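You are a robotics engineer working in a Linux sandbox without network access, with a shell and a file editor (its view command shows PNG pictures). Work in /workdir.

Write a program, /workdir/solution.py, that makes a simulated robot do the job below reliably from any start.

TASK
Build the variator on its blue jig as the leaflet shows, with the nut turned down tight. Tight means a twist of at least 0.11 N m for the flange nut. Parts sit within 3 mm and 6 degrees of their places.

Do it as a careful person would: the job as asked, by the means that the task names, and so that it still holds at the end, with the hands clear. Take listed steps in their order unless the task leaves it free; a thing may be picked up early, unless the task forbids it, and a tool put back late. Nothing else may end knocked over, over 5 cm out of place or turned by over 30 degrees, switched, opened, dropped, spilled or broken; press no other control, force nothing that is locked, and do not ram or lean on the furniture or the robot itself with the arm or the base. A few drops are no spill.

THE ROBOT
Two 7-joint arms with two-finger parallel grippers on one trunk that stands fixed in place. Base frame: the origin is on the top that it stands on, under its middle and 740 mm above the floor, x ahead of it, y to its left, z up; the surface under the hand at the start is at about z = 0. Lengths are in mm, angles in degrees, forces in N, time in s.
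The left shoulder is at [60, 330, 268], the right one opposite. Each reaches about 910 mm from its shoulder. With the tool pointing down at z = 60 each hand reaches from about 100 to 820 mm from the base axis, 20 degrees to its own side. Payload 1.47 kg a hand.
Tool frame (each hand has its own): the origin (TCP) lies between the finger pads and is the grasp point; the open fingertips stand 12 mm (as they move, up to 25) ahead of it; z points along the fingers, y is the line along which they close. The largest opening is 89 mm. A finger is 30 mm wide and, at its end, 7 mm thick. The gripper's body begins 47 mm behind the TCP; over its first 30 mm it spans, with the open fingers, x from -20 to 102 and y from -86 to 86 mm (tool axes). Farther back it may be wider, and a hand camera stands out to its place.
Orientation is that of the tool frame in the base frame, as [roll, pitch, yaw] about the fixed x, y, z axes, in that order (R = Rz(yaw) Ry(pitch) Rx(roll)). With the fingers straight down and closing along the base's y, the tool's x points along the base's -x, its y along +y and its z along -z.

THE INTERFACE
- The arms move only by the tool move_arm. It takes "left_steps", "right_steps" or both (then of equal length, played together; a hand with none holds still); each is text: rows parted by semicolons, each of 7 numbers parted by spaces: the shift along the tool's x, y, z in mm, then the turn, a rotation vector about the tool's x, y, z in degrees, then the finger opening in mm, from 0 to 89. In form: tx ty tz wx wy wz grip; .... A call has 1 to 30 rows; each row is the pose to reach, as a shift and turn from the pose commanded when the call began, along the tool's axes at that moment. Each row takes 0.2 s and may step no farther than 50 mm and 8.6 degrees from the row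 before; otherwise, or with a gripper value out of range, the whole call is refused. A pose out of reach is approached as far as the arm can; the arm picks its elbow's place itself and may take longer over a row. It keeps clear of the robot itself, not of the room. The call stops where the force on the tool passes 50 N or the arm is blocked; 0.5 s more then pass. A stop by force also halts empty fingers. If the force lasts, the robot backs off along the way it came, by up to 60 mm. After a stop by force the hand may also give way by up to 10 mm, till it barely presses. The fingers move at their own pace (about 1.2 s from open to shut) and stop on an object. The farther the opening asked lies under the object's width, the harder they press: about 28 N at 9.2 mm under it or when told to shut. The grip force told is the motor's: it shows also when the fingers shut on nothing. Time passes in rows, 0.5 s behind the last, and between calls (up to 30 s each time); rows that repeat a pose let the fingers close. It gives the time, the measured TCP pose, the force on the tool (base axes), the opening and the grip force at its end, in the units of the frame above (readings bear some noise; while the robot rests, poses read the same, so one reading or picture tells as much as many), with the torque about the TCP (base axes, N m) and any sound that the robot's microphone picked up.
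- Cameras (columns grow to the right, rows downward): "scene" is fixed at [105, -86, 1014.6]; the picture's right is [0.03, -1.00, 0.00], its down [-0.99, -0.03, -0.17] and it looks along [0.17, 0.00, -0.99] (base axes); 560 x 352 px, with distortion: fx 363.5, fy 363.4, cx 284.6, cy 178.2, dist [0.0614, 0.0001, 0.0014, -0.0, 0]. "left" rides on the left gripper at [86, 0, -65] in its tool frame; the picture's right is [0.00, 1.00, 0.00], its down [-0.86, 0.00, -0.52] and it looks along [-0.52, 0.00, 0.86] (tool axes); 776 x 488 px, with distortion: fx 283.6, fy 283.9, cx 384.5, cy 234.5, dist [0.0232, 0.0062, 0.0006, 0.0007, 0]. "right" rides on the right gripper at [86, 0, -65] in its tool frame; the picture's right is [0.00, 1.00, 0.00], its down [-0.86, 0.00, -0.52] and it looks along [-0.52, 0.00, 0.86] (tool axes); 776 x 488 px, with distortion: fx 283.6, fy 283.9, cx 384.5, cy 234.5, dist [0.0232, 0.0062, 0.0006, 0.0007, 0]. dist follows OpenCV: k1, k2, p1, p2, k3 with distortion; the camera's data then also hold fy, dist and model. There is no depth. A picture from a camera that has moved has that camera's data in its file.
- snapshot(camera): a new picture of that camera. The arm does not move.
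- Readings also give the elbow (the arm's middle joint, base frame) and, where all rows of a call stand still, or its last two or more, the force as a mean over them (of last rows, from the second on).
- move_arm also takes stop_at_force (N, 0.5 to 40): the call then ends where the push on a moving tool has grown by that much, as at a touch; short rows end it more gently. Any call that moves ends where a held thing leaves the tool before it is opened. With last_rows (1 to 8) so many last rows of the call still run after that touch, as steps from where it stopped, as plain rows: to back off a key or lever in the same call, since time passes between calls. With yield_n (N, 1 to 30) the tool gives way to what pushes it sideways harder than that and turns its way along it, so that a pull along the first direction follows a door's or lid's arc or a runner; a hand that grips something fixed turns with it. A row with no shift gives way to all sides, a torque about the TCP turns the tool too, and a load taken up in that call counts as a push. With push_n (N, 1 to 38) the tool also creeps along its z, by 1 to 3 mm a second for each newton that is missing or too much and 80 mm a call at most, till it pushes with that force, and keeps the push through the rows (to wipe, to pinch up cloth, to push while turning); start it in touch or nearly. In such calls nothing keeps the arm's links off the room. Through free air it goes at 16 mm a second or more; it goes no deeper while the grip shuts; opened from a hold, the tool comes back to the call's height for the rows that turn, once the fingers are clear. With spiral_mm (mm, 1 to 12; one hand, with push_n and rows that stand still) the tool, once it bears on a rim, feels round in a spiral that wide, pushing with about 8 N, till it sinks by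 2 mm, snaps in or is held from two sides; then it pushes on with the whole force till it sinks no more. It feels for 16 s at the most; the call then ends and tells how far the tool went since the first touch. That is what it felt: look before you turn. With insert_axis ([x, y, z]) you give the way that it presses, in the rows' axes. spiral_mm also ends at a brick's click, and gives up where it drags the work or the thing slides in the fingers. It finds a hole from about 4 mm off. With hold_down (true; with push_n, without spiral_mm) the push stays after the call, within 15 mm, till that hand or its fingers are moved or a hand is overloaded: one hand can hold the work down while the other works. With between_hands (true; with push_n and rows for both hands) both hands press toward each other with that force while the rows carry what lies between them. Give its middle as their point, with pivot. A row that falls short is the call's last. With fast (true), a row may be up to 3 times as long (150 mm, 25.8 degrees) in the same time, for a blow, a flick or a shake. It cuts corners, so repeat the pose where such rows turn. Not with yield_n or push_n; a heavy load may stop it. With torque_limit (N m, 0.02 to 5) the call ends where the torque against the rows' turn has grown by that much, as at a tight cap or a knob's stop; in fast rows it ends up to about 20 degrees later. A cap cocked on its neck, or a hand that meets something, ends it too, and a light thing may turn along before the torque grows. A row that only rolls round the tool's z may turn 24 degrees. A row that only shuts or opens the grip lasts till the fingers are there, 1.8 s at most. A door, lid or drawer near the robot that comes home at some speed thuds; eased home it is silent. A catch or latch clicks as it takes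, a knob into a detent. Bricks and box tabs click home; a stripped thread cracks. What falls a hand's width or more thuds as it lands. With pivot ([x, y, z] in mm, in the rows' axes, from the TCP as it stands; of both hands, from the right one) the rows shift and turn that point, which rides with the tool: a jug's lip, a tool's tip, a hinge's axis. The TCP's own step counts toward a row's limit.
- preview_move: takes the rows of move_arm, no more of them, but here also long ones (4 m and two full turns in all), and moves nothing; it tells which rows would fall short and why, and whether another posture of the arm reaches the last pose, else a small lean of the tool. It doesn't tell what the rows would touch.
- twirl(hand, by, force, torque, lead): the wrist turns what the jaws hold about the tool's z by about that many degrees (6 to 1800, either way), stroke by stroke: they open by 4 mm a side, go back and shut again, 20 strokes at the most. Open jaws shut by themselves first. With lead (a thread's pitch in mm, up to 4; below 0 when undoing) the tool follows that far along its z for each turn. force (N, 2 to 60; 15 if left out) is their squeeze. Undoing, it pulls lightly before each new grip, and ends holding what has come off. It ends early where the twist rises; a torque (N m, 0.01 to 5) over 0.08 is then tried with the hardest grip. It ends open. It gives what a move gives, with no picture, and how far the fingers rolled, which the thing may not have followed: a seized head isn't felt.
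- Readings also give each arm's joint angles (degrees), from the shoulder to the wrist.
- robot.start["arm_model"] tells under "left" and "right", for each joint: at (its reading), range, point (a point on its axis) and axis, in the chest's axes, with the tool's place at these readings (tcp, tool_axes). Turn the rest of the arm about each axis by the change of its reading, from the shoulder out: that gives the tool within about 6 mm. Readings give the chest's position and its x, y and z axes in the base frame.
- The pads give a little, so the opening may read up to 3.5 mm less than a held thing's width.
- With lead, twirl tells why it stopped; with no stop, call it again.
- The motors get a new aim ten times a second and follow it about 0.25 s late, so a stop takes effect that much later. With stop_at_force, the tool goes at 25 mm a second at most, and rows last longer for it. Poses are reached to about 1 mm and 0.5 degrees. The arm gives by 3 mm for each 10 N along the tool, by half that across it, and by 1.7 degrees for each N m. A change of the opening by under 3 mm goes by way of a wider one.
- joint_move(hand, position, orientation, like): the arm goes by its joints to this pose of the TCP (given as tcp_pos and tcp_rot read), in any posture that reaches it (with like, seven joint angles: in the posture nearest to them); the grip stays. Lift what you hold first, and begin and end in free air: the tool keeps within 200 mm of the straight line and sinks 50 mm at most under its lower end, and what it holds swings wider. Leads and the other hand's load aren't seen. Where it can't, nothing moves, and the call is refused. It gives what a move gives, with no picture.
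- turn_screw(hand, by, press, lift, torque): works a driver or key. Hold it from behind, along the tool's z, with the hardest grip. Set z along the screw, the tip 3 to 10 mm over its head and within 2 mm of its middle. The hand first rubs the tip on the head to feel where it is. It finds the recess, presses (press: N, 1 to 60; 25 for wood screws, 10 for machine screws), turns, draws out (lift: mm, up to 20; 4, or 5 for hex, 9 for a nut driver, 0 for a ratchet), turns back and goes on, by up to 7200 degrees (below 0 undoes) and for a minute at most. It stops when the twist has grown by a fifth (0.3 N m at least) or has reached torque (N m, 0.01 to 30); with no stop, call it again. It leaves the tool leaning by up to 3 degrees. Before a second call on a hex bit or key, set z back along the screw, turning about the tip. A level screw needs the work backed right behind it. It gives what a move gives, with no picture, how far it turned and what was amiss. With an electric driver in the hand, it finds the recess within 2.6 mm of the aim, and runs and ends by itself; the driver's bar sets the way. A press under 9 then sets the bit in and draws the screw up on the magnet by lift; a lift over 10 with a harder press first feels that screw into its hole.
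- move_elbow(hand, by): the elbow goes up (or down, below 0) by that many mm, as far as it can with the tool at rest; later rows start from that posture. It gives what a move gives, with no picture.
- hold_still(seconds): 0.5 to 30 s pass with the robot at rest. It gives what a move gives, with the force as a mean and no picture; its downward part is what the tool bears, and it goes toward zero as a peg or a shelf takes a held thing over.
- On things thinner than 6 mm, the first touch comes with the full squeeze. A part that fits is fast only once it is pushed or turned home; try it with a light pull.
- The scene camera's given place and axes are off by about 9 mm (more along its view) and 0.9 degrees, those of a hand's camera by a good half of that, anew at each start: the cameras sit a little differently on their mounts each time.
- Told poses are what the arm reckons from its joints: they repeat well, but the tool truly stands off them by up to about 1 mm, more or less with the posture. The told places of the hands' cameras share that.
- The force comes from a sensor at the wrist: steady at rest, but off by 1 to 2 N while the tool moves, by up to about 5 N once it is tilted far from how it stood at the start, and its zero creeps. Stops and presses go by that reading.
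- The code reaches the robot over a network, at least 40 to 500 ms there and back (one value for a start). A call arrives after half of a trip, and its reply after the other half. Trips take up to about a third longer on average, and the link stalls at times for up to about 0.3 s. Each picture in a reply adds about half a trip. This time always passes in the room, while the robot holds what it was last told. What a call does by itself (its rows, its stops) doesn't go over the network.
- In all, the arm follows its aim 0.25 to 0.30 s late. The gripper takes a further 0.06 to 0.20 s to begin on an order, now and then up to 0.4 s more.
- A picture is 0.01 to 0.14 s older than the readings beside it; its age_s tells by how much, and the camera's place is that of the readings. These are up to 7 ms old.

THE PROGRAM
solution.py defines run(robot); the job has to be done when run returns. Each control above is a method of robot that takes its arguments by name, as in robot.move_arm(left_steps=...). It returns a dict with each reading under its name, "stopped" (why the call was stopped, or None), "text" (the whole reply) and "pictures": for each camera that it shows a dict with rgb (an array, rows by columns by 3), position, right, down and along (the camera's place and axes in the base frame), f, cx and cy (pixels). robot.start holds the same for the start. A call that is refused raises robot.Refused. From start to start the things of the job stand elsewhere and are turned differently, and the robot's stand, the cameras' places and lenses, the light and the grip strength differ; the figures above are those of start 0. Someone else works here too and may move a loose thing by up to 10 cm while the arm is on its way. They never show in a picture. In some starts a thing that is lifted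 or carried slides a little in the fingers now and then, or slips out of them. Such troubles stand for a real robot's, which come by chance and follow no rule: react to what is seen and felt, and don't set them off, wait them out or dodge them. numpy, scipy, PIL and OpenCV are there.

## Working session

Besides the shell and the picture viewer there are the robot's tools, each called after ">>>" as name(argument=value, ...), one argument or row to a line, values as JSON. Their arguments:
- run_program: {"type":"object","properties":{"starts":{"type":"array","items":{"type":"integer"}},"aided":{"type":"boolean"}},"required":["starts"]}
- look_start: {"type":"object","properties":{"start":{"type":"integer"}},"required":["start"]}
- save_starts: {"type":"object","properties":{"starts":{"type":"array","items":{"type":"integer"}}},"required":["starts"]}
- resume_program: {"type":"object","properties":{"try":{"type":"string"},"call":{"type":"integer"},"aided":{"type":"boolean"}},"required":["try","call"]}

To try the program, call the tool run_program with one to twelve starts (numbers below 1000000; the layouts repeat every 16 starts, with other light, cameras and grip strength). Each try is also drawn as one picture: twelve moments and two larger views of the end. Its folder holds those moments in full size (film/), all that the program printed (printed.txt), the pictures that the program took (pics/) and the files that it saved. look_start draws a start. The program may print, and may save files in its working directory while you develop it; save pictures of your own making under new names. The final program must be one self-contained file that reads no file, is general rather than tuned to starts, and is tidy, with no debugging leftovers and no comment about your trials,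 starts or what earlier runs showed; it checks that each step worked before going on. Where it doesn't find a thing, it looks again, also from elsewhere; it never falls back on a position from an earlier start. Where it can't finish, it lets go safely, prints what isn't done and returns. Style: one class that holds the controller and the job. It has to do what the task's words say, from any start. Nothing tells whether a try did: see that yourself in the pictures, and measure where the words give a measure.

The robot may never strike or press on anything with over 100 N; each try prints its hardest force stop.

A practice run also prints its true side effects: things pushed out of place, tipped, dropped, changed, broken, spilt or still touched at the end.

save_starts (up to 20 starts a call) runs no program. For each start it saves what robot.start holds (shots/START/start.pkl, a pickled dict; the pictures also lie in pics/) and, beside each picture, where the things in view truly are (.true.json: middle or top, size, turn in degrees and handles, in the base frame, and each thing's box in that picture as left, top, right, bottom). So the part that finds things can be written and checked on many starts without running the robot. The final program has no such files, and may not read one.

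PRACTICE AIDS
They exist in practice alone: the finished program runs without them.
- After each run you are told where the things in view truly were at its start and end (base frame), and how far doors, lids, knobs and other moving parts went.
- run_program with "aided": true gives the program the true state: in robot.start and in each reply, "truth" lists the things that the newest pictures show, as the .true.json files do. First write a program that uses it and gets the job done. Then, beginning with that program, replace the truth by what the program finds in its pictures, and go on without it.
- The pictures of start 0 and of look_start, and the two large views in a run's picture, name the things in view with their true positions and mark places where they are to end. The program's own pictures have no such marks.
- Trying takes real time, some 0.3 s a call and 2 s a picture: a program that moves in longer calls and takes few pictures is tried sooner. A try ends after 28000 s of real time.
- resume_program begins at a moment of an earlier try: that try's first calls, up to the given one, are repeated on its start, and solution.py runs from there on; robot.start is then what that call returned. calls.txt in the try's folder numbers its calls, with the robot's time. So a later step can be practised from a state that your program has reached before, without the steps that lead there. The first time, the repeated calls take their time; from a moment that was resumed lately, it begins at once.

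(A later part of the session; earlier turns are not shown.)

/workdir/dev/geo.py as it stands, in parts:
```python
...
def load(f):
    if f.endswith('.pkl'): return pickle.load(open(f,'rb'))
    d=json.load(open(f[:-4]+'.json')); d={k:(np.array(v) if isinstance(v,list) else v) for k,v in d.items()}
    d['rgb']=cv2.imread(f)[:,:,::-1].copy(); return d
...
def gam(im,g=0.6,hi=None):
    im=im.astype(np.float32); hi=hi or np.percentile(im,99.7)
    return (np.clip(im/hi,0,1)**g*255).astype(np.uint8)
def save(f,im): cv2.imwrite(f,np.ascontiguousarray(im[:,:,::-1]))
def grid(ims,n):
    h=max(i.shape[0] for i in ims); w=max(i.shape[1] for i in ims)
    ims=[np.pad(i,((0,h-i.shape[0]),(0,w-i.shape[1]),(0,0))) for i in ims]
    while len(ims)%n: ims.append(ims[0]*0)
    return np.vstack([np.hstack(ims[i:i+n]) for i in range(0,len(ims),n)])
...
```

```bash
cd /workdir; cat dev/p3_vision.py dev/p4_arm.py
```

```text
# ---------------------------------------------------------------- pictures

WOOD = np.float32([110, 90, 60])


def tip_depth(opening):
    """How far the fingertips stand ahead of the TCP."""
    return np.sqrt(55.0 ** 2 - ((opening - 17) / 2) ** 2) - 29.5


def make_view(picture, hand=None, tool=None, opening=89.0):
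    """A picture with its camera, its colours as against the wood's and its fields of edge directions."""
    axes = Rotation.from_matrix(np.array([picture[k] for k in ("right", "down", "along")], float).T).as_matrix()
    told = np.array(picture["position"], float), axes
    view = Record(rgb=picture["rgb"][..., :3].astype(np.float32), hand=hand, tool=tool, opening=opening, told=told,
                  camera=told, focal=np.array([picture["f"], picture.get("fy", picture["f"])]),
                  centre=np.array([picture["cx"], picture["cy"]]), dist=picture.get("dist", np.zeros(5)))
    table = np.stack(np.meshgrid(np.arange(50, 490, 6), np.arange(-480, 330, 6), 0), -1)[:, :, 0]
    colours = sample(view.rgb, project(view, table))[in_sight(view, table)]
    wood = np.median(colours if len(colours) > 100 else view.rgb.reshape(-1, 3), axis=0)
    view.shades = cv2.GaussianBlur((view.rgb + 4) / (wood + 4).astype(np.float32), (0, 0), 0.6)
    view.tones = np.sqrt(view.shades * WOOD)
    field = edge_field(view.tones)
    view.fields = field, cv2.GaussianBlur(field, (0, 0), 1.0) * 1.2
    return view


def edge_field(tones):
    """At each pixel the edge's strength (up to 1) and its doubled direction, as a vector."""
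    gx, gy = (cv2.Sobel(tones, cv2.CV_32F, k, 1 - k, scale=1 / 8) for k in (1, 0))
    xx, xy, yy = (gx * gx).sum(2), (gx * gy).sum(2), (gy * gy).sum(2)
    return np.dstack([xx - yy, 2 * xy]) / (xx + yy + 0.25 ** 2)[..., None]


def remounted(view, mount):
    """The camera's pose with a shift and a turn on its mount."""
    return compose(view.told, (mount[:3], turn(mount[3:])))


def project(view, points, camera=None):
    position, axes = camera or view.camera
    local = (points - position) @ axes
    depth = np.maximum(local[..., 2], 1e-3)
    x, y = np.clip(local[..., 0] / depth, -3, 3), np.clip(local[..., 1] / depth, -3, 3)
    k1, k2, p1, p2, k3 = view.dist
    r2 = x * x + y * y
    gain = 1 + r2 * (k1 + r2 * (k2 + r2 * k3))
    return np.stack([x * gain + 2 * p1 * x * y + p2 * (r2 + 2 * x * x),
                     y * gain + 2 * p2 * x * y + p1 * (r2 + 2 * y * y)], -1) * view.focal + view.centre


def sample(image, pixels):
    """The image at a two-dimensional array of pixel positions."""
    return cv2.remap(image, pixels.astype(np.float32), None, cv2.INTER_LINEAR)


def in_sight(view, points):
    """Which points lie in the picture and not behind the hand's own fingers."""
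    pixels = project(view, points)
    seen = ((pixels > 3) & (pixels < np.array(view.rgb.shape[1::-1]) - 4)).all(-1)
    if view.tool is not None:
        eye = place_points(invert(view.tool), view.camera[0])
        ray = place_points(invert(view.tool), points) - eye
        tip = tip_depth(view.opening)
        for out, behind in ((0, -1), (3, -1), (7.5, -1), (13, 7), (20, 24), (30, 30), (42, 36)):
            share = (view.opening / 2 + out - eye[1] * np.sign(ray[..., 1])) / (abs(ray[..., 1]) + 1e-6)
            x, z = eye[0] + share * ray[..., 0], eye[2] + share * ray[..., 2]
            seen &= ~((share < 1) & (abs(x) < 18) & (z < tip - behind))
    return seen


def visible_edges(view, kind, pose, others=()):
    """The edge points of a part that the camera sees, in the part's frame, and their normals in the picture."""
    shape = SHAPES[kind]
    eye = place_points(invert(pose), view.camera[0])
    edges = [shape.edges]
    for radius, foot, top in shape.sides:
        if apart(eye, UP) > radius * 1.5:
            for side in (-1, 1):
                x, y = spin(bearing(eye) + side * np.degrees(np.arccos(radius / apart(eye, UP))))[:2, 0] * radius
                edges.append(path((x, y, foot), (x, y, top)))
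    points, tangents = np.hsplit(np.vstack(edges), 2)
    rays = points[:, None] + unit(eye - points)[:, None] * np.geomspace(0.8, 90, 36)[:, None]
    seen = ~is_inside(kind, rays).any(1)
    for other, place in others:
        seen &= ~is_inside(other, place_points(compose(invert(place), pose), rays)).any(1)
    world = place_points(pose, points)
    along = project(view, world + tangents @ pose[1].T) - project(view, world)
    seen &= in_sight(view, world) & (length(along) > 0.3 * view.focal[0] / length(eye))
    return points[seen], unit(along[seen])[:, ::-1] * [-1, 1]


def support(view, kind, pose, shifts=np.zeros((1, 3)), others=(), coarse=False):
    """How well the picture's edges follow the part's (up to 1) for each shift, and on how many points."""
    points, normals = visible_edges(view, kind, pose, others)
    if len(points) < 8:
        return np.zeros(len(shifts)), 0
    found = sample(view.fields[coarse], project(view, place_points(pose, points) + shifts[:, None]))
    doubled = np.c_[normals[:, 0] ** 2 - normals[:, 1] ** 2, 2 * normals.prod(1)]
    return (found * doubled).sum(2).mean(1), len(points)


def score(views, kind, pose, shifts=np.zeros((1, 3)), others=(), coarse=False):
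    results = [support(view, kind, pose, shifts, others, coarse) for view in views]
    return sum(value * count for value, count in results) / max(20, sum(count for _, count in results))


def match_edges(view, kind, pose, reach, others=()):
    """For each visible edge point the nearest strong edge across it: points, pixels, normals, weights."""
    points, normals = visible_edges(view, kind, pose, others)
    if not len(points):
        return points, normals, normals, np.zeros(0)
    pixels = project(view, place_points(pose, points))
    steps = np.arange(-reach - 0.5, reach + 0.6, 0.25)
    across = pixels[:, None] + steps[:, None] * normals[:, None]
    profile = sum(sample(view.tones, across + k * normals[:, None, ::-1] * [-1, 1]) for k in (-1, 0, 1)) / 3
    slope, steps = length(profile[:, 4:] - profile[:, :-4]), steps[2:-2]
    slope = ndimage.gaussian_filter1d(slope, 1.5, axis=1, mode="nearest")
    peaks = (slope[:, 1:-1] >= slope[:, :-2]) & (slope[:, 1:-1] > slope[:, 2:])
    merit = peaks * np.sqrt(slope[:, 1:-1]) * np.exp(-(steps[1:-1] / reach) ** 2)
    best, rows = merit.argmax(1) + 1, np.arange(len(points))
    before, peak, after = (slope[rows, best + k] for k in (-1, 0, 1))
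    offset = steps[best] + 0.125 * (before - after) / np.minimum(before - 2 * peak + after, -1e-6)
    weights = peaks.any(1) * peak ** 2 / (peak ** 2 + 0.5 ** 2)
    return points, pixels + np.clip(offset, -reach, reach)[:, None] * normals, normals, weights


def misfit(view, match, pose, camera=None):
    """The robustly weighted distances of a part's edge points from their matches."""
    points, pixels, normals, weights = match
    error = ((project(view, place_points(pose, points), camera) - pixels) * normals).sum(1) / 0.4
    return np.sign(error) * np.sqrt(weights * np.log1p(error ** 2))


def refine(views, kind, pose, freedom, others=(), reaches=(3, 2, 1.5), frame=np.eye(3)):
    """Fits a part's pose to the edges; freedom is the likely shift and turn along each axis of the frame."""
    free = np.flatnonzero(freedom)
    centre, axes = middle(kind, pose), pose[1]

    def moved(values):
        change = np.zeros(6)
        change[free] = values * np.array(freedom)[free]
        return centred(kind, centre + frame @ change[:3], turn(frame @ change[3:]) @ axes)

    def residuals(values):
        return np.concatenate([misfit(v, m, moved(values)) for v, m in zip(views, matches)] + [values])

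    values = np.zeros(len(free))
    for reach in reaches:
        matches = [match_edges(view, kind, moved(values), reach, others) for view in views]
        values = least_squares(residuals, values, method="lm", xtol=1e-3, ftol=1e-4).x
    return moved(values)


def search(views, kind, poses, span, others=()):
    """The best fit near any of the poses, shifted on the level by up to span: (score, pose)."""
    step = 1.5 * min(length(view.camera[0] - poses[0][0]) for view in views) / views[0].focal[0]
    offsets = np.linspace(-span, span, 1 + 2 * int(np.ceil(span / step)))
    shifts = np.array([(x, y, 0) for x in offsets for y in offsets])
    rough = []
    for pose in poses:
        scores = score(views, kind, pose, shifts, others, coarse=True)
        rough.append((scores.max(), (pose[0] + shifts[scores.argmax()], pose[1])))
    fits = []
    for _, pose in sorted(rough, key=lambda fit: -fit[0])[:3]:
        round_about = SHAPES[kind].period == 0 and abs(pose[1][2, 2]) > 0.9
        pose = refine(views, kind, pose, [2, 2, 0, 0, 0, 0 if round_about else 8], others, (2.5, 1.5))
        fits.append((score(views, kind, pose, others=others)[0], pose))
    return max(fits, key=lambda fit: fit[0])


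def fit_mount(views, jig):
    """How the camera truly sits on its hand, and the jig's pose, from pictures of the jig."""
    sights = []
    for view in views:
        view.camera = view.told
        if in_sight(view, jig[0]) and length(view.camera[0] - jig[0]) < 400:
            _, pose = search([view], "jig", [raised(jig, z) for z in range(-18, 19, 6)], 20)
            pose = refine([view], "jig", pose, [3, 3, 6, 1, 1, 2], reaches=(4, 3, 2, 1.5))
            if score([view], "jig", pose)[0] > 0.45:
                sights.append((view, match_edges(view, "jig", pose, 1.5), pose))
    if len(sights) < 3:
        return None

    def jig_pose(values):
        return at_height(values[6:8], 0), spin(values[8])

    def first_residuals(values):
        seen = [compose(remounted(view, values[:6]), compose(invert(view.told), pose)) for view, _, pose in sights]
        return np.concatenate([np.r_[pose[0] - jig_pose(values)[0], turn_vector(pose[1] @ spin(-values[8]))]
                               for pose in seen] + [values[:6] / [5, 5, 5, 0.6, 0.6, 0.6] * 0.3])

    def residuals(values):
        return np.concatenate([misfit(view, match, jig_pose(values), remounted(view, values[:6]))
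                               for view, match, _ in sights] + [values[:6] / [5, 5, 5, 0.6, 0.6, 0.6]])

    values = least_squares(first_residuals, np.r_[np.zeros(6), jig[0][:2], bearing(jig[1][:, 0])], loss="soft_l1").x
    values = least_squares(residuals, values, method="lm").x
    return values[:6], jig_pose(values)


# ---------------------------------------------------------------- the arms

def make_arm(start, hand):
    model = start["arm_model"][hand]
    chest = np.array(start["chest position"], float), np.array(start["chest axes"], float).T
    return Record(at=np.array(model["at"]), limits=np.array(model["range"]).T,
                  points=place_points(chest, np.array(model["point"])), axes=unit(np.array(model["axis"]) @ chest[1].T),
                  tool=compose(chest, (np.array(model["tcp"]), np.array(model["tool_axes"]).T)))


def forward(arm, postures):
    """For each posture: the tool's place and axes, and the joints' points and axes."""
    steps = turn((arm.axes * (postures - arm.at)[..., None]).reshape(-1, 3)).reshape(-1, 7, 3, 3)
    shift, rotation = np.zeros((len(steps), 3)), np.tile(np.eye(3), (len(steps), 1, 1))
    points, axes = [], []
    for k in range(7):
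        points.append(rotation @ arm.points[k] + shift)
        axes.append(rotation @ arm.axes[k])
        rotation = rotation @ steps[:, k]
        shift = points[-1] - rotation @ arm.points[k]
    return rotation @ arm.tool[0] + shift, rotation @ arm.tool[1], np.stack(points, 1), np.stack(axes, 1)


def solve(arm, pose, seeds):
    """Postures near the seeds that reach the pose with the third joint kept, and which of them are valid."""
    postures, moving = np.array(seeds, float), [0, 1, 3, 4, 5, 6]
    for _ in range(30):
        tcp, rotation, points, axes = forward(arm, postures)
        error = np.c_[pose[0] - tcp, 5 * turn_vector(pose[1] @ rotation.transpose(0, 2, 1))]
        if length(error).max() < 0.1:
            break
        columns = np.dstack([np.radians(np.cross(axes, tcp[:, None] - points)), 5 * axes])[:, moving]
        normal = columns @ columns.transpose(0, 2, 1) + 0.01 * np.eye(6)
        step = np.linalg.solve(normal, columns @ error[..., None])[..., 0]
        postures[:, moving] += step * np.minimum(1, 25 / (abs(step).max(1, keepdims=True) + 1e-9))
    postures = wrap(postures - arm.limits.mean(0)) + arm.limits.mean(0)
    inside = ((postures > arm.limits[0] + 3) & (postures < arm.limits[1] - 3)).all(1)
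    return postures, inside & (length(error) < 0.5)


def seed_postures(arm, pose):
    reach = bearing(pose[0] - 230 * pose[1][:, 2] - arm.points[0]) * np.sign(arm.axes[0, 2])
    twist = wrap(bearing(pose[1][:, 1]) - 90 - 180) * np.sign(arm.axes[0, 2])
    return np.array([[reach - 0.8 * swing, 10, swing, 130, roll, 50, wrap(reach - twist)]
                     for swing in (0, 20, -20, 40, -40, 65, -65, 90) for roll in (0, 80, -80)])


def hand_spheres(opening):
    """Spheres (x, y, z, radius) in the tool's frame that fill the gripper and its camera."""
    tip, half = tip_depth(opening), opening / 2
    finger = [(x, half + 3.5, tip - back, 3.5) for x in (-12, -4, 4, 12) for back in (3.5, 11, 19, 27, 35)]
    finger += [(x, half + 8.5, tip - back, 4.5) for x in (-4, 4) for back in (13.5, 22)]
    finger += [(0, half + 10, tip - 36, 11), (0, half + 14, tip - 54, 19), (0, half / 2 + 42, -68, 22)]
    body = [(0, 0, -72, 25), (0, 28, -72, 25), (44, 0, -72, 24), (84, 7, -69, 23), (55, 0, -100, 32),
            (0, 14, -112, 42), (0, 0, -150, 47)]
    return np.array([(x, side * y, z, r) for x, y, z, r in finger + body for side in (1, -1) if y or side > 0])


def link_spheres(arm, postures):
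    """Spheres round the links for each posture: seven for the upper arm, then those from the elbow on."""
    _, _, points, axes = forward(arm, postures)
    shoulder, upper, elbow, wrist, flange = (points[:, k] for k in (1, 2, 3, 4, 6))
    spans = [(shoulder, axes[:, 1] * 75, 55), (shoulder + 0.35 * (upper - shoulder), axes[:, 1] * 55, 58),
             (shoulder + 0.7 * (upper - shoulder), axes[:, 1] * 15, 58), (upper, None, 58),
             (elbow, None, 60), (elbow, axes[:, 3] * 70, 60), (elbow + 0.22 * (wrist - elbow), axes[:, 3] * 70, 55),
             (elbow + 0.42 * (wrist - elbow), axes[:, 3] * 62, 55), (elbow + 0.68 * (wrist - elbow), None, 58),
             (wrist, axes[:, 5] * 55, 50), (wrist, None, 50), (flange - axes[:, 6] * 90, None, 50),
             (flange - axes[:, 6] * 40, None, 50)]
    return np.stack([np.c_[centre + side, np.full(len(centre), radius)] for centre, aside, radius in spans
                     for side in ([0] if aside is None else [aside, -aside])], 1)


def cylinder_gap(points, centre, radius, top):
    """The distance of points from an upright cylinder; below 0 inside it."""
    out, over = apart(points, centre) - radius, points[..., 2] - top
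    return np.hypot(np.maximum(out, 0), np.maximum(over, 0)) + np.minimum(np.maximum(out, over), 0)
```

```bash
cd /workdir; cat dev/p5_map.py dev/c1.py dev/lib.py dev/t5.py dev/t7.py dev/t8.py dev/t9.py
```

```text
# ---------------------------------------------------------------- the table from above
# Maps have a pixel for each mm; rows run along x and columns along y.

MAP_CORNER, MAP_SIZE = np.array([-60, -720]), (760, 1200)
FIXTURES = (60, 330, 50, 330), (60, -330, 50, 330), (0, 0, 50, 110)  # the robot's feet: x, y, radius, top


def map_points(z, step=1):
    x, y = (MAP_CORNER[k] + np.arange(0, MAP_SIZE[k], step) + (step - 1) / 2 for k in (0, 1))
    return np.stack(np.broadcast_arrays(x[:, None], y, z), -1)


def map_value(image, points):
    cells = np.clip(np.round(points[..., :2] - MAP_CORNER).astype(int), 0, np.array(MAP_SIZE) - 1)
    return image[cells[..., 0], cells[..., 1]]


def vantage(view, points):
    """How well a view shows these points: high from near and from straight above, 0 if hidden."""
    ray = view.camera[0] - points
    seen = in_sight(view, points)
    for x, y, radius, top in FIXTURES:
        share = np.clip(((np.array([x, y]) - points[..., :2]) * ray[..., :2]).sum(-1) / (apart(ray, UP) ** 2 + 1), 0, 1)
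        seen &= cylinder_gap(points + ray * share[..., None], (x, y), radius, top) > 0
    return seen * unit(ray)[..., 2] ** 6 * (300 / length(ray)) ** 2


def overhead(views, z):
    """The views merged into a map of colours at one height, and the weight behind each pixel."""
    points, total, weights = map_points(z, 5), 0, 1e-6
    for view in views:
        pixels = cv2.resize(project(view, points).astype(np.float32), MAP_SIZE[::-1])
        weight = vantage(view, points).astype(np.float32)
        weight *= cv2.blur(cv2.erode(np.float32(weight > 0), np.ones((3, 3))), (3, 3))
        weight = cv2.resize(weight, MAP_SIZE[::-1])
        total, weights = total + sample(view.shades, pixels) * weight[..., None], weights + weight
    return (total + 1e-6) / weights[..., None], weights


def colour_marks(shades):
    """Lightness, blueness and yellowness as against the wood."""
    red, green, blue = np.moveaxis(np.log(shades + 1e-3), -1, 0)
    return (red + green + blue) / 3, blue - red, green - 0.6 * red - 0.4 * blue


def surroundings(image, size):
    """The median of a map over a window of this size."""
    coarse = cv2.resize(image, None, fx=0.125, fy=0.125, interpolation=cv2.INTER_AREA)
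    return cv2.resize(ndimage.median_filter(coarse, size // 8), image.shape[::-1])


def likeness(views, kind, tumbled=False):
    """A map that is high where a part of this kind may be."""
    shape = SHAPES[kind]
    shades, weights = overhead(views, shape.mark[0] if not tumbled else shape.radius)
    light, blue, _ = colour_marks(shades)
    if shape.tone == "blue":
        found = cv2.GaussianBlur(np.maximum(blue - 0.2, 0), (0, 0), shape.radius / 2)
    elif shape.tone == "dark":
        found = cv2.GaussianBlur(surroundings(light, 80) - light, (0, 0), 4) - 0.25
    else:
        field = edge_field(np.sqrt(shades * WOOD))
        if tumbled:
            found = cv2.GaussianBlur(length(field), (0, 0), 7) - 0.15
        else:
            rows, columns = np.mgrid[-50:51, -50:51]
            rings = sum(np.exp(-(np.hypot(rows, columns) - radius) ** 2) / radius for radius in shape.mark[1:])
            doubled = 2 * np.arctan2(rows, columns)
            found = sum(cv2.filter2D(field[..., k], -1, rings * wave(doubled) / rings.sum())
                        for k, wave in enumerate((np.cos, np.sin))) - 0.15
    return found * (weights > 0.01)


def peaks(image, spacing, count):
    """The places of a map's highest peaks over 0."""
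    top = cv2.dilate(image, np.ones((spacing, spacing), np.uint8))
    cells = np.argwhere((image == top) & (image > 0))
    return [at_height(cell + MAP_CORNER, 0) for cell in sorted(cells, key=lambda cell: -image[tuple(cell)])[:count]]


def resting_poses(kind, spot, floors=(0,), tumbled=False):
    """The ways in which a part may rest at a spot."""
    shape = SHAPES[kind]
    stances = [(np.eye(3), shape.height / 2, shape.period)]
    if kind == "roller" or (tumbled and kind == "bush"):
        stances.append((turn(AHEAD * 90), shape.radius, 180))
    if tumbled and kind == "guide":
        stances += [(turn(AHEAD * 90), 6, 360), (turn(LEFT * 90), 6, 180), (turn(LEFT * -90), 6, 180)]
    if tumbled and kind == "nut":
        stances += [(turn(AHEAD * 180), 6.5, 60), (turn(AHEAD * 102) @ spin(0), 10.5, 360)]
    step = 15 if shape.radius < 20 else 4
    return [centred(kind, at_height(spot, floor + rest), spin(angle) @ axes)
            for floor in floors for axes, rest, period in stances for angle in range(0, max(period, 1), step)]


def best_views(views, point, count=2):
    ranked = sorted(views, key=lambda view: -vantage(view, point))
    return [view for view in ranked[:count] if vantage(view, point) > 0.1 * vantage(ranked[0], point)]


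class Builder:
    def __init__(self, robot):
        self.robot, self.reading = robot, robot.start
        self.arms = {hand: make_arm(robot.start, hand) for hand in HANDS}
        self.aim = {hand: self.tool(hand) for hand in HANDS}
        self.grip = {hand: 89.0 for hand in HANDS}
        self.wall, self.leaflet = -475.0, (485.0, -1000.0, 1000.0)
        self.jig=None

    def tool(self, hand):
        angles = self.reading[hand + "_tcp_rot"]
        return np.array(self.reading[hand + "_tcp_pos"], float), Rotation.from_euler("xyz", angles, True).as_matrix()

    def joints(self, hand):
        return np.array(self.reading[hand + "_joint angles"], float)

    def room_gap(self, spheres):
        points, radii = spheres[..., :3], spheres[..., 3]
        x, y, z = np.moveaxis(points, -1, 0)
        front, right, left = self.leaflet
        leaflet = np.maximum.reduce([(front - x) * 0.866 + z * 0.5, right - y, y - left, z - 270])
        gaps = [y - self.wall, leaflet, cylinder_gap(points, (0, 0), 55, 115), cylinder_gap(points, (-30, 0), 25, 1200), z-100]
        return np.minimum.reduce(gaps) - radii

    def arm_gap(self, hand, postures):
        arm, other = self.arms[hand], HANDS[hand == "right"]
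        tcp, axes, _, _ = forward(arm, postures)
        own = hand_spheres(self.grip[hand]); own=own[own[:,3]>4]
        own = np.dstack([own[:, :3] @ axes.transpose(0, 2, 1) + tcp[:, None], np.tile(own[:, 3], (len(tcp), 1))])
        spheres = np.hstack([link_spheres(arm, postures), own])
        idle = hand_spheres(self.grip[other]); idle=idle[idle[:,3]>10]
        idle[:, :3] = place_points(self.tool(other), idle[:, :3])
        idle = np.vstack([link_spheres(self.arms[other], self.joints(other)[None])[0], idle])
        between = length(spheres[:, :, None, :3] - idle[:, :3]) - spheres[:, :, None, 3] - idle[:, 3]
        column = cylinder_gap(spheres[:, 14:, :3], arm.points[0], 50, 320) - spheres[:, 14:, 3]
        return np.minimum.reduce([self.room_gap(spheres).min(1), between.min((1, 2)) + 30, column.min(1)])

    def travel(self,hand,pose,swing=None):
        arm=self.arms[hand]; now=self.joints(hand)
        q,ok=solve(arm,pose,np.vstack([seed_postures(arm,pose)])); q=q[ok]
        if swing is not None: q=q[abs(q[:,2]-swing)<1]
        if not len(q): print('unreachable',hand,pose[0]); return False
        gap=self.arm_gap(hand,q); cost=0.3*abs(q[:,2])+0.1*abs(q-now)[:,:6].sum(1)+np.maximum(0,25-gap)
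        for k in np.argsort(cost):
            if gap[k]<0: continue
            route=self.route(hand,q[k])
            if route is None: continue
            try:
                for r in route:
                    t,R,_,_=forward(arm,r[None])
                    self.reading=self.robot.joint_move(hand=hand,position=t[0].tolist(),orientation=Rotation.from_matrix(R[0]).as_euler('xyz',True).tolist(),like=r.tolist())
                    if self.reading['stopped']: print(self.reading['stopped'])
                    if abs(self.joints(hand)-r).max()>4: print('posture',r.round(),self.joints(hand))
            except self.robot.Refused as e: print('REFUSED',hand,q[k].round(),e); continue
            self.swing=q[k][2]
            return True
        print('blocked',hand,pose[0],gap.round()); return False
    def route(self,hand,goal):
        now=self.joints(hand); floor=min(0,self.arm_gap(hand,now[None])[0]-3)
        def free(a,b): return self.arm_gap(hand,np.linspace(a,b,3+int(abs(a-b).max()/8))).min()>=floor
        if free(now,goal): return [goal]
        rng=np.random.default_rng(0)
        via=now+rng.random((300,7))*(goal-now)+rng.normal(size=(300,7))*rng.random((300,1))*[30,20,40,20,10,10,10]
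        lim=self.arms[hand].limits; via=np.clip(via,lim[0]+5,lim[1]-5)
        via=via[self.arm_gap(hand,via)>=floor]
        for v in sorted(via,key=lambda v:length(v-now)+length(v-goal)):
            if free(now,v) and free(v,goal): print('via',now.round(),v.round(),goal.round()); return [v,goal]
    def look(self,hand,name):
        r=self.robot.snapshot(camera=hand); p=r['pictures'][hand]
        d=dict(p); d['tcp']={h:(self.reading[h+'_tcp_pos'],self.reading[h+'_tcp_rot']) for h in HANDS}; d['truth']=r.get('truth'); d['hand']=hand
        d['joints']=self.joints(hand)
        pickle.dump(d,open(name+'.pkl','wb'))
        return make_view(p,hand,self.tool(hand))
    def eye(self,x,y,heading,z=300,lean=-15):
        R=downward(heading,lean); return np.array([x,y,z])-R@[86,0,-65.],R
def rough_jig(views):
    X,Y=np.meshgrid(np.arange(150,450,2.),np.arange(-300,150,2.),indexing='ij'); P=np.dstack([X,Y,8+0*X]); best=[]
    for v in views:
        o=sample(v.rgb,project(v,P)).astype(np.float32); b=((o[...,2]>o[...,0]*1.15)&in_sight(v,P)).astype(np.float32)
        m=cv2.blur(b,(60,45)); i=np.unravel_index(m.argmax(),m.shape); best.append((m[i],P[i]))
    return max(best,key=lambda b:b[0])
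import pickle
def run(robot):
    b=Builder(robot)
    park={'left':(np.array([330,400,330.]),downward(180)),'right':(np.array([400,-340,380.]),downward(180))}
    if not b.travel('left',park['left']): b.travel('right',park['right']); b.travel('left',park['left'])
    V=[]
    for hand,L in (('right',((330,-390,90),(430,-220,180),(330,-150,90),(170,-170,-10))),('left',((330,220,-90),(430,100,180),(330,20,-90),(170,120,10)))):
        for i,(x,y,h) in enumerate(L):
            if b.travel(hand,b.eye(x,y,h)): V.append(b.look(hand,'%s%d'%(hand,i)))
        f,jig=rough_jig(V); print(f,jig)
        reach=bearing(jig-b.arms[hand].points[0]); swing=None
        for i,a in enumerate((-120,0,120)):
            if b.travel(hand,(at_height(jig,135),downward(reach+180+a)),swing): swing=b.swing; b.look(hand,'%scal%d'%(hand,i))
        b.travel(hand,park[hand])
    print('t',b.reading['t'])
import glob,pickle,json,os
_d=os.path.dirname(os.path.abspath(__file__))
for _f in sorted(glob.glob(_d+'/p[0-9]_*.py')): exec(compile(open(_f).read(),_f,'exec'))
from geo import gam,save,grid,load
def dview(d,hand=None,opening=89):
    tool=None
    if hand and 'tcp' in d: tool=(np.array(d['tcp'][hand][0],float),Rotation.from_euler('xyz',d['tcp'][hand][1],degrees=True).as_matrix())
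    return make_view(d,hand,tool,opening)
def overlay(view,items,c,half,n=400,g=0.7,others=()):
    u0,v0=project(view,np.array(c,float)); s=n/2/(half*view.focal[0]/((np.array(c)-view.camera[0])@view.camera[1][:,2]))
    M=np.array([[s,0,n/2-s*u0],[0,s,n/2-s*v0]])
    im=gam(cv2.warpAffine(view.rgb,M,(n,n),flags=cv2.INTER_CUBIC),g).copy()
    for kind,pose in items:
        pts,_=visible_edges(view,kind,pose,others)
        for u,v in project(view,place_points(pose,pts)):
            cv2.circle(im,(int((s*(u-u0)+n/2)*16),int((s*(v-v0)+n/2)*16)),16,(255,0,0),-1,cv2.LINE_AA,4)
    return im
def rundir(s): return glob.glob(f'/workdir/runs/00[78]_start{s}')[0]
def views_of(s,names):
    out=[]
    for n in names:
        d=load(f'{rundir(s)}/{n}.pkl'); v=dview(d,d['hand']); v.truth=d['truth']; out.append(v)
    return out
from lib import *
M=pickle.load(open('mounts.pk','rb'))
def survey(s):
    V=[]
    for h in HANDS:
        for v in views_of(s,[h+str(i) for i in range(4)]+[h+'cal%d'%i for i in range(3)]): v.camera=remounted(v,M[s,h][0]); V.append(v)
    return V
if __name__=='__main__':
  X,Y=np.meshgrid(np.arange(640,-40,-1.5),np.arange(420,-700,-1.5),indexing='ij'); P=np.dstack([X,Y,4+0*X])
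  ims=[]
  for s in (1,11,15):
    V=survey(s); S=0;W=0
    for v in V:
        d=v.camera[0]-P; w=in_sight(v,P)*(d[...,2]/length(d))**8/(d[...,2]/300)
        S=S+w[...,None]*np.log(sample(v.shades,project(v,P))+1e-3); W=W+w
    L=S/(W+1e-9)[...,None]
    ims.append(np.clip(np.exp(L)*[150,120,80],0,255).astype(np.uint8))
    ims.append(np.clip(np.dstack([128+L.mean(2)*120,128+(L[...,1]-L[...,0]*.6-L[...,2]*.4)*800,128+(L[...,2]-L[...,0])*200]),0,255).astype(np.uint8))
  save('a.png',grid(ims,2))
from lib import *
FIXTURES=((60,330,50,330),(60,-330,50,330),(0,0,50,110))
import lib; lib.FIXTURES=FIXTURES
from t5 import survey
import time
np.set_printoptions(suppress=True,precision=2,linewidth=190)
NAMES={'spacer ring':'spacer','pulley bush':'bush','pulley half':'pulley','ramp plate':'ramp','roller weight':'roller','slide guide':'guide','thick washer':'washer','flange nut':'nut','grooved batten':'batten','variator leaflet':'leaflet'}
def truth(V):
    T={}
    for v in V:
        for t in v.truth:
            if t['name'] in NAMES: T[(NAMES[t['name']],)+tuple(t['centre'])]=t
    return [(k[0],np.array(k[1:]),t) for k,t in T.items()]
if __name__=='__main__':
  M=pickle.load(open('mounts.pk','rb')); R={}
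  for s in range(16):
    V=survey(s); T=truth(V); t=time.time(); O,W=overhead(V,10); t=time.time()-t
    L,U,Y=colour_marks(O); L0=L-surroundings(L,120)
    F=cv2.GaussianBlur(np.dstack([L0,U,Y]),(0,0),3)
    for k,c,tt in T:
        if k=='roller' and c[2]>12: k='roller_hi'
        if k=='ramp': c=c+[26,0,0]
        if k=='leaflet': c=c+[-91,0,0]
        R.setdefault(k,[]).append(map_value(F,c))
    j=M[s,'right'][1][0]
    R.setdefault('plate',[]).extend(map_value(F,j+np.array([[0,40,0],[0,-40,0],[30,0,0]])))
    R.setdefault('wall',[]).append(map_value(F,j+[0,-525,0]))
    P=np.c_[np.random.uniform(20,480,300),np.random.uniform(-480,200,300),np.zeros(300)]
    ok=(apart(P,j)>85)&(apart(P,(60,-330))>70)&(apart(P,(0,0))>70)
    for k,c,tt in T: ok&=apart(P,c)>{'batten':125,'pulley':60,'ramp':52}.get(k,25)
    R.setdefault('wood',[]).extend(map_value(F,P[ok]))
    print(s,len(T),round(t,2),end='; ')
  print()
  for k,v in R.items(): print(k.ljust(10),*[np.percentile(np.array(v)[:,i],[0,2,50,98,100]) for i in range(3)])
from t7 import *
import sys
R={}
for s in range(int(sys.argv[1]),16,2):
    V=survey(s); T=truth(V); t=time.time()
    for kind in ('spacer','bush','pulley','ramp','washer','nut','guide','roller'):
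        Lk=likeness(V,kind); Lk[575:]=0; Lk[:,1040:]=0; Lk[:50]=0
        tr=[c for k,c,_ in T if k==kind]; hit=set()
        for rank,p in enumerate(peaks(Lk,15,len(tr)+(8 if kind in('guide','roller') else 3))):
            vs=best_views(V,p+5*UP)
            if not vs: continue
            sc,pose=search(vs,kind,resting_poses(kind,p,(0,8) if kind=='roller' else (0,)),3 if SHAPES[kind].tone=='plain' else 6)
            c=middle(kind,pose); d=[apart(c,x) for x in tr]; k=int(np.argmin(d)); ok=d[k]<4
            if ok: hit.add(k)
            near=min(T,key=lambda t:apart(t[1],c))
            R.setdefault(kind,[]).append((ok,sc,rank,float(map_value(Lk,p)),s,c,d[k],near[0] if apart(near[1],c)<(50 if near[0] in('pulley','ramp') else 15) else '-'))
        for k in range(len(tr)):
            if k not in hit: print('MISSED',s,kind,tr[k])
    print(s,round(time.time()-t,1),end='; ',flush=True)
pickle.dump(R,open('det%s.pk'%sys.argv[1],'wb'))
import pickle,numpy as np
np.set_printoptions(suppress=True,precision=2,linewidth=190)
A,B=[pickle.load(open('det%d.pk'%i,'rb')) for i in (0,1)]
for k in A:
    r=A[k]+B[k]; g=[x for x in r if x[0]]; b=sorted([x for x in r if not x[0]],key=lambda x:-x[1])
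    print(k,'true sc',np.sort([x[1] for x in g])[:5],np.median([x[1] for x in g]).round(2),'rank',max(x[2] for x in g),'lk',np.min([x[3] for x in g]).round(2),'err',np.max([x[6] for x in g]).round(1))
    print('    false',[(round(float(x[1]),2),x[4],x[7],x[5].round().tolist()) for x in b[:5]])
```

View /workdir/start0/pics/000_scene.png

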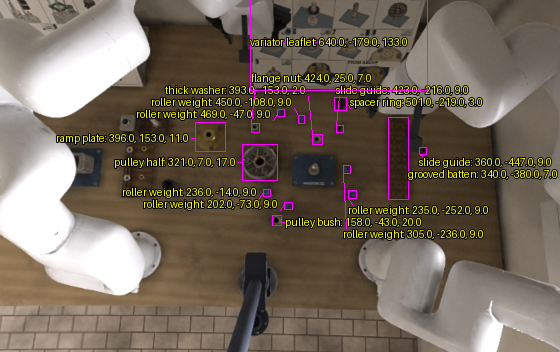

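```bash
cd /workdir; cat dev/geo.py dev/fake.py; ls runs/007_start0 runs/007_start0/* | head -80; python - <<'E'
import pickle
d=pickle.load(open('runs/007_start0/rightcal0.pkl','rb'))
print(d.keys())
for t in d['truth']: print(t)
E
```

```text
import numpy as np, cv2, pickle, json
def load(f):
    if f.endswith('.pkl'): return pickle.load(open(f,'rb'))
    d=json.load(open(f[:-4]+'.json')); d={k:(np.array(v) if isinstance(v,list) else v) for k,v in d.items()}
    d['rgb']=cv2.imread(f)[:,:,::-1].copy(); return d
def K(p): return np.array([[p['f'],0,p['cx']],[0,p['fy'],p['cy']],[0,0,1]])
def Rc(p): return np.array([p['right'],p['down'],p['along']])
def proj(p,X):
    X=np.asarray(X,float); c=(X-p['position'])@Rc(p).T
    x=c[...,0]/c[...,2]; y=c[...,1]/c[...,2]; k1,k2,p1,p2,k3=p['dist']; r=x*x+y*y
    g=1+r*(k1+r*(k2+r*k3))
    return np.stack([p['f']*(x*g+2*p1*x*y+p2*(r+2*x*x))+p['cx'],p['fy']*(y*g+p1*(r+2*y*y)+2*p2*x*y)+p['cy']],-1)
def ray(p,uv):
    n=cv2.undistortPoints(np.array(uv,float).reshape(-1,1,2),K(p),np.array(p['dist'])).reshape(-1,2)
    d=np.c_[n,np.ones(len(n))]@Rc(p); return d/np.linalg.norm(d,axis=1,keepdims=True)
def onz(p,uv,z):
    d=ray(p,uv); return p['position']+d*((z-p['position'][2])/d[:,2:3])
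def tri(obs):
    A=np.zeros((3,3));b=np.zeros(3)
    for p,uv in obs:
        d=ray(p,uv)[0]; M=np.eye(3)-np.outer(d,d); A+=M; b+=M@p['position']
    return np.linalg.solve(A,b)
def ortho(p,c,half,s,u=(0,-1,0),v=(-1,0,0)):
    n=int(2*half*s); a=(np.arange(n)-(n-1)/2)/s
    X=np.array(c,float)+a[None,:,None]*np.array(u,float)+a[:,None,None]*np.array(v,float)
    m=proj(p,X).astype(np.float32)
    return cv2.remap(p['rgb'],m[...,0],m[...,1],cv2.INTER_CUBIC)
def gam(im,g=0.6,hi=None):
    im=im.astype(np.float32); hi=hi or np.percentile(im,99.7)
    return (np.clip(im/hi,0,1)**g*255).astype(np.uint8)
def save(f,im): cv2.imwrite(f,np.ascontiguousarray(im[:,:,::-1]))
def grid(ims,n):
    h=max(i.shape[0] for i in ims); w=max(i.shape[1] for i in ims)
    ims=[np.pad(i,((0,h-i.shape[0]),(0,w-i.shape[1]),(0,0))) for i in ims]
    while len(ims)%n: ims.append(ims[0]*0)
    return np.vstack([np.hstack(ims[i:i+n]) for i in range(0,len(ims),n)])
def zoom(p,c,half,n=400):
    # virtual pinhole view centred on point c, upright
    d=np.array(c,float)-p['position']; d/=np.linalg.norm(d)
    u=np.cross(d,[0,0,1.]) if abs(d[2])<0.985 else np.cross(d,[1.,0,0])
    u/=np.linalg.norm(u); v=np.cross(d,u)
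    return ortho(p,c,half,n/2/half,u,v)
# kinematic dry run without the simulator
import sys,pickle,numpy as np
src=open('/workdir/solution.py').read(); G={}; exec(src,G)
class R:
    class Refused(Exception): pass
    def __init__(s,n): s.start=pickle.load(open(f'/workdir/shots/{n}/start.pkl','rb')); s.r=dict(s.start); s.r['stopped']=None
    def joint_move(s,hand,position,orientation,like):
        s.r=dict(s.r); s.r[hand+'_tcp_pos']=position; s.r[hand+'_tcp_rot']=orientation; s.r[hand+'_joint angles']=like
        if V: print('  ',hand,np.round(position),np.round(like))
        return s.r
G['Builder'].look=lambda s,h,n:None
for n in range(16):
    V=n==1
    G['rough_jig']=lambda v:(1,np.array([(300,-144,8),(250,5,8)][n%2],float))
    print(n); G['run'](R(n))
runs/007_start0/calls.txt
runs/007_start0/film.png
runs/007_start0/left0.pkl
runs/007_start0/left1.pkl
runs/007_start0/left2.pkl
runs/007_start0/left3.pkl
runs/007_start0/leftcal0.pkl
runs/007_start0/leftcal1.pkl
runs/007_start0/leftcal2.pkl
runs/007_start0/printed.txt
runs/007_start0/right0.pkl
runs/007_start0/right1.pkl
runs/007_start0/right2.pkl
runs/007_start0/right3.pkl
runs/007_start0/rightcal0.pkl
runs/007_start0/rightcal1.pkl
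runs/007_start0/rightcal2.pkl
runs/007_start0/solution.py

runs/007_start0:
calls.txt
film
film.png
left0.pkl
left1.pkl
left2.pkl
left3.pkl
leftcal0.pkl
leftcal1.pkl
leftcal2.pkl
pics
printed.txt
right0.pkl
right1.pkl
right2.pkl
right3.pkl
rightcal0.pkl
rightcal1.pkl
rightcal2.pkl
solution.py

runs/007_start0/film:
00_0s.png
01_9s.png
02_16s.png
03_22s.png
04_33s.png
05_41s.png
06_48s.png
07_55s.png
08_62s.png
09_70s.png
10_79s.png
11_79s.png

runs/007_start0/pics:
000_left.json
000_left.png
000_right.json
000_right.png
000_scene.json
000_scene.png
004_right.json
004_right.png
006_right.json
006_right.png
010_right.json
010_right.png
014_right.json
014_right.png
017_right.json
017_right.png
019_right.json
019_right.png
022_right.json
022_right.png
026_left.json
026_left.png
028_left.json
028_left.png
dict_keys(['position', 'right', 'down', 'along', 'f', 'cx', 'cy', 'fy', 'dist', 'model', 'age_s', 'rgb', 'tcp', 'truth', 'hand', 'joints'])
{'name': 'spacer ring', 'centre': [501.0, -219.0, 3.0], 'size': [34.0, 34.0, 6.0], 'yaw': -85.0, 'tilt': 0, 'foot_top_z': [0.0, 6.0]}
{'name': 'pulley bush', 'centre': [158.0, -43.0, 20.0], 'size': [24.0, 24.0, 40.0], 'yaw': 163.0, 'tilt': 0, 'foot_top_z': [0.0, 40.0]}
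{'name': 'pulley half', 'centre': [321.0, 7.0, 17.0], 'size': [100.0, 100.0, 33.0], 'yaw': 178.0, 'tilt': 0, 'foot_top_z': [0.0, 33.0]}
{'name': 'ramp plate', 'centre': [396.0, 153.0, 11.0], 'size': [86.0, 85.0, 21.0], 'yaw': 160.0, 'tilt': 0, 'foot_top_z': [0.0, 21.0]}
{'name': 'roller weight', 'centre': [235.0, -252.0, 9.0], 'size': [18.0, 14.0, 18.0], 'yaw': 58.0, 'tilt': 0, 'foot_top_z': [0.0, 18.0]}
{'name': 'roller weight', 'centre': [236.0, -14.0, 9.0], 'size': [18.0, 14.0, 18.0], 'yaw': 68.0, 'tilt': 0, 'foot_top_z': [0.0, 18.0]}
{'name': 'roller weight', 'centre': [202.0, -73.0, 9.0], 'size': [18.0, 14.0, 18.0], 'yaw': -58.0, 'tilt': 0, 'foot_top_z': [0.0, 18.0]}
{'name': 'roller weight', 'centre': [469.0, -47.0, 9.0], 'size': [18.0, 14.0, 18.0], 'yaw': -96.0, 'tilt': 0, 'foot_top_z': [0.0, 18.0]}
{'name': 'roller weight', 'centre': [450.0, -108.0, 9.0], 'size': [18.0, 14.0, 18.0], 'yaw': -166.0, 'tilt': 0, 'foot_top_z': [0.0, 18.0]}
{'name': 'roller weight', 'centre': [305.0, -236.0, 9.0], 'size': [18.0, 14.0, 18.0], 'yaw': -65.0, 'tilt': 0, 'foot_top_z': [0.0, 18.0]}
{'name': 'slide guide', 'centre': [360.0, -447.0, 9.0], 'size': [12.0, 12.0, 18.0], 'yaw': -143.0, 'tilt': 0, 'foot_top_z': [0.0, 18.0]}
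{'name': 'slide guide', 'centre': [423.0, -216.0, 9.0], 'size': [12.0, 12.0, 18.0], 'yaw': 149.0, 'tilt': 0, 'foot_top_z': [0.0, 18.0]}
{'name': 'slide guide', 'centre': [154.0, -113.0, 9.0], 'size': [12.0, 12.0, 18.0], 'yaw': 63.0, 'tilt': 0, 'foot_top_z': [0.0, 18.0]}
{'name': 'thick washer', 'centre': [393.0, -153.0, 2.0], 'size': [28.0, 28.0, 4.0], 'yaw': 68.0, 'tilt': 0, 'foot_top_z': [0.0, 5.0]}
{'name': 'flange nut', 'centre': [424.0, 25.0, 7.0], 'size': [24.0, 24.0, 13.0], 'yaw': -86.0, 'tilt': 0, 'foot_top_z': [0.0, 13.0]}
{'name': 'grooved batten', 'centre': [340.0, -380.0, 7.0], 'size': [44.0, 230.0, 13.0], 'yaw': -90.0, 'tilt': 0, 'foot_top_z': [0.0, 13.0]}
```

```bash
cd /workdir; ls pics runs runs/00[1-6]* | head -150; cat runs/007_start0/calls.txt | cut -c1-200 | head
```

```text
pics:

runs:
002_start0
003_start0
004_start0
005_start0
006_start1
006_start7
007_start0
007_start1
007_start2
007_start3
007_start4
007_start5
007_start6
007_start7
008_start10
008_start11
008_start12
008_start13
008_start14
008_start15
008_start8
008_start9

runs/002_start0:
calls.txt
film
film.png
pics
printed.txt
snap001.pkl
snap002.pkl
snap003.pkl
snap004.pkl
snap005.pkl
snap006.pkl
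snap007.pkl
snap008.pkl
snap009.pkl
snap010.pkl
snap011.pkl
solution.py

runs/003_start0:
abv.pkl
calls.txt
film
film.png
fin.pkl
guide_-121_0_0.pkl
guide_-121_70_0.pkl
guide_-166_70_0.pkl
guide_-211_0_0.pkl
guide_-211_70_0.pkl
guide_-31_0_0.pkl
guide_-31_70_0.pkl
guide_-76_70_0.pkl
jig_-90_10_0.pkl
jig_-90_130_0.pkl
jig_0_10_0.pkl
jig_0_130_0.pkl
nut_-31_0_0.pkl
nut_-31_70_0.pkl
nut_-60_70_0.pkl
p4.pkl
p5.pkl
p6.pkl
p7.pkl
p8.pkl
pics
printed.txt
pul_-120_10_0.pkl
pul_-120_70_0.pkl
pul_-180_10_0.pkl
pul_-180_70_0.pkl
pul_-60_10_0.pkl
pul_-60_70_0.pkl
pul_0_10_0.pkl
pul_0_70_0.pkl
ramp_-45_70_0.pkl
ramp_-90_10_0.pkl
ramp_-90_70_0.pkl
ramp_0_10_0.pkl
ramp_0_70_0.pkl
solution.py

runs/004_start0:
calls.txt
film
film.png
fing_a.pkl
fing_b.pkl
fing_c.pkl
fing_r0.pkl
fing_r14.pkl
fing_r30.pkl
pics
printed.txt
solution.py

runs/005_start0:
calls.txt
film
film.png
log.pk
pics
printed.txt
solution.py

runs/006_start1:
calls.txt
film
film.png
pics
post.pkl
printed.txt
scene.pkl
solution.py
sv0.pkl
sv1.pkl
sv2.pkl
sv3.pkl
sv4.pkl
sv5.pkl
sv6.pkl
sv7.pkl

runs/006_start7:
calls.txt
film
film.png
pics
post.pkl
printed.txt
scene.pkl
solution.py
sv0.pkl
sv1.pkl
sv2.pkl
sv3.pkl
sv4.pkl
sv5.pkl
sv6.pkl
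sv7.pkl
1 3.4 s joint_move
2 9.1 s joint_move
3 9.4 s snapshot
4 12.3 s joint_move
5 12.7 s snapshot
6 15.9 s joint_move
7 17.5 s joint_move
8 17.8 s snapshot
9 22.0 s joint_move
10 25.9 s joint_move
```

```bash
cd /workdir/dev; python - <<'E'
from geo import *
ims=[gam(load('../runs/002_start0/snap%03d.pkl'%i)['rgb'],0.8) for i in range(1,7)]
save('a.png',grid([cv2.resize(i,None,fx=0.6,fy=0.6,interpolation=cv2.INTER_AREA) for i in ims],3))
E
```

```text
(no output)
```

View /workdir/dev/a.png

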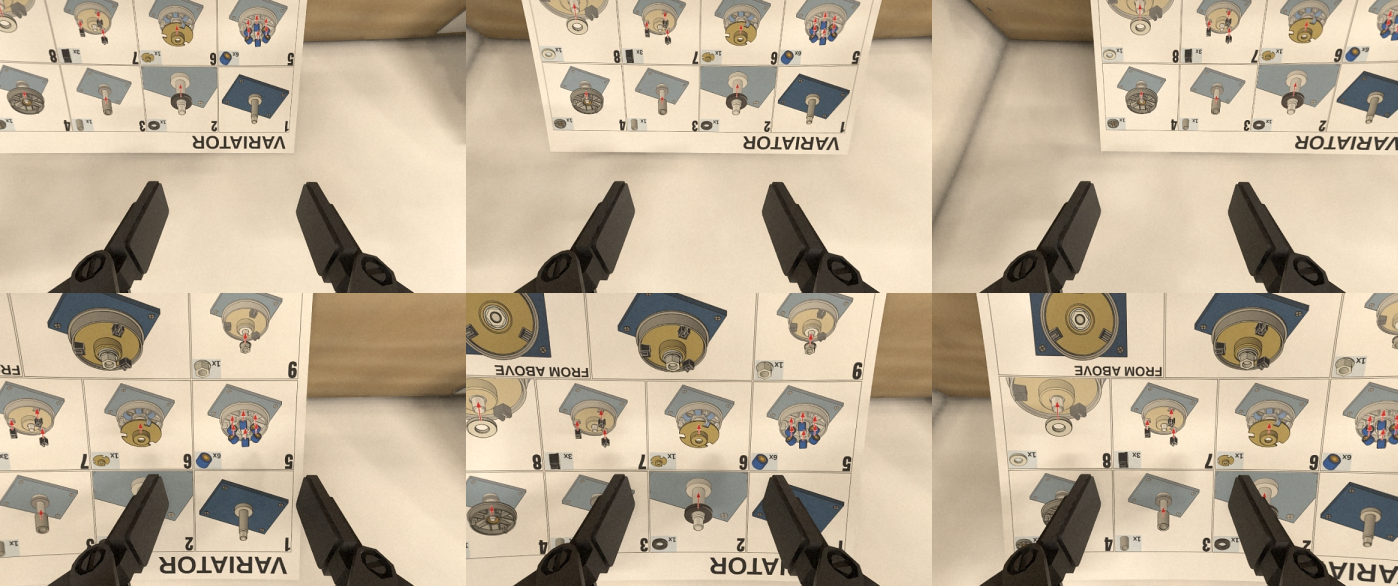

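```bash
cd /workdir/dev; python - <<'E'
from geo import *
a=load('../runs/002_start0/snap005.pkl')['rgb'][::-1,::-1]; b=load('../runs/002_start0/snap006.pkl')['rgb'][::-1,::-1]
save('a.png',np.vstack([cv2.resize(gam(a[170:488,120:776],0.9),None,fx=2.2,fy=2.2,interpolation=cv2.INTER_CUBIC)]))
E
```

```text
(no output)
```

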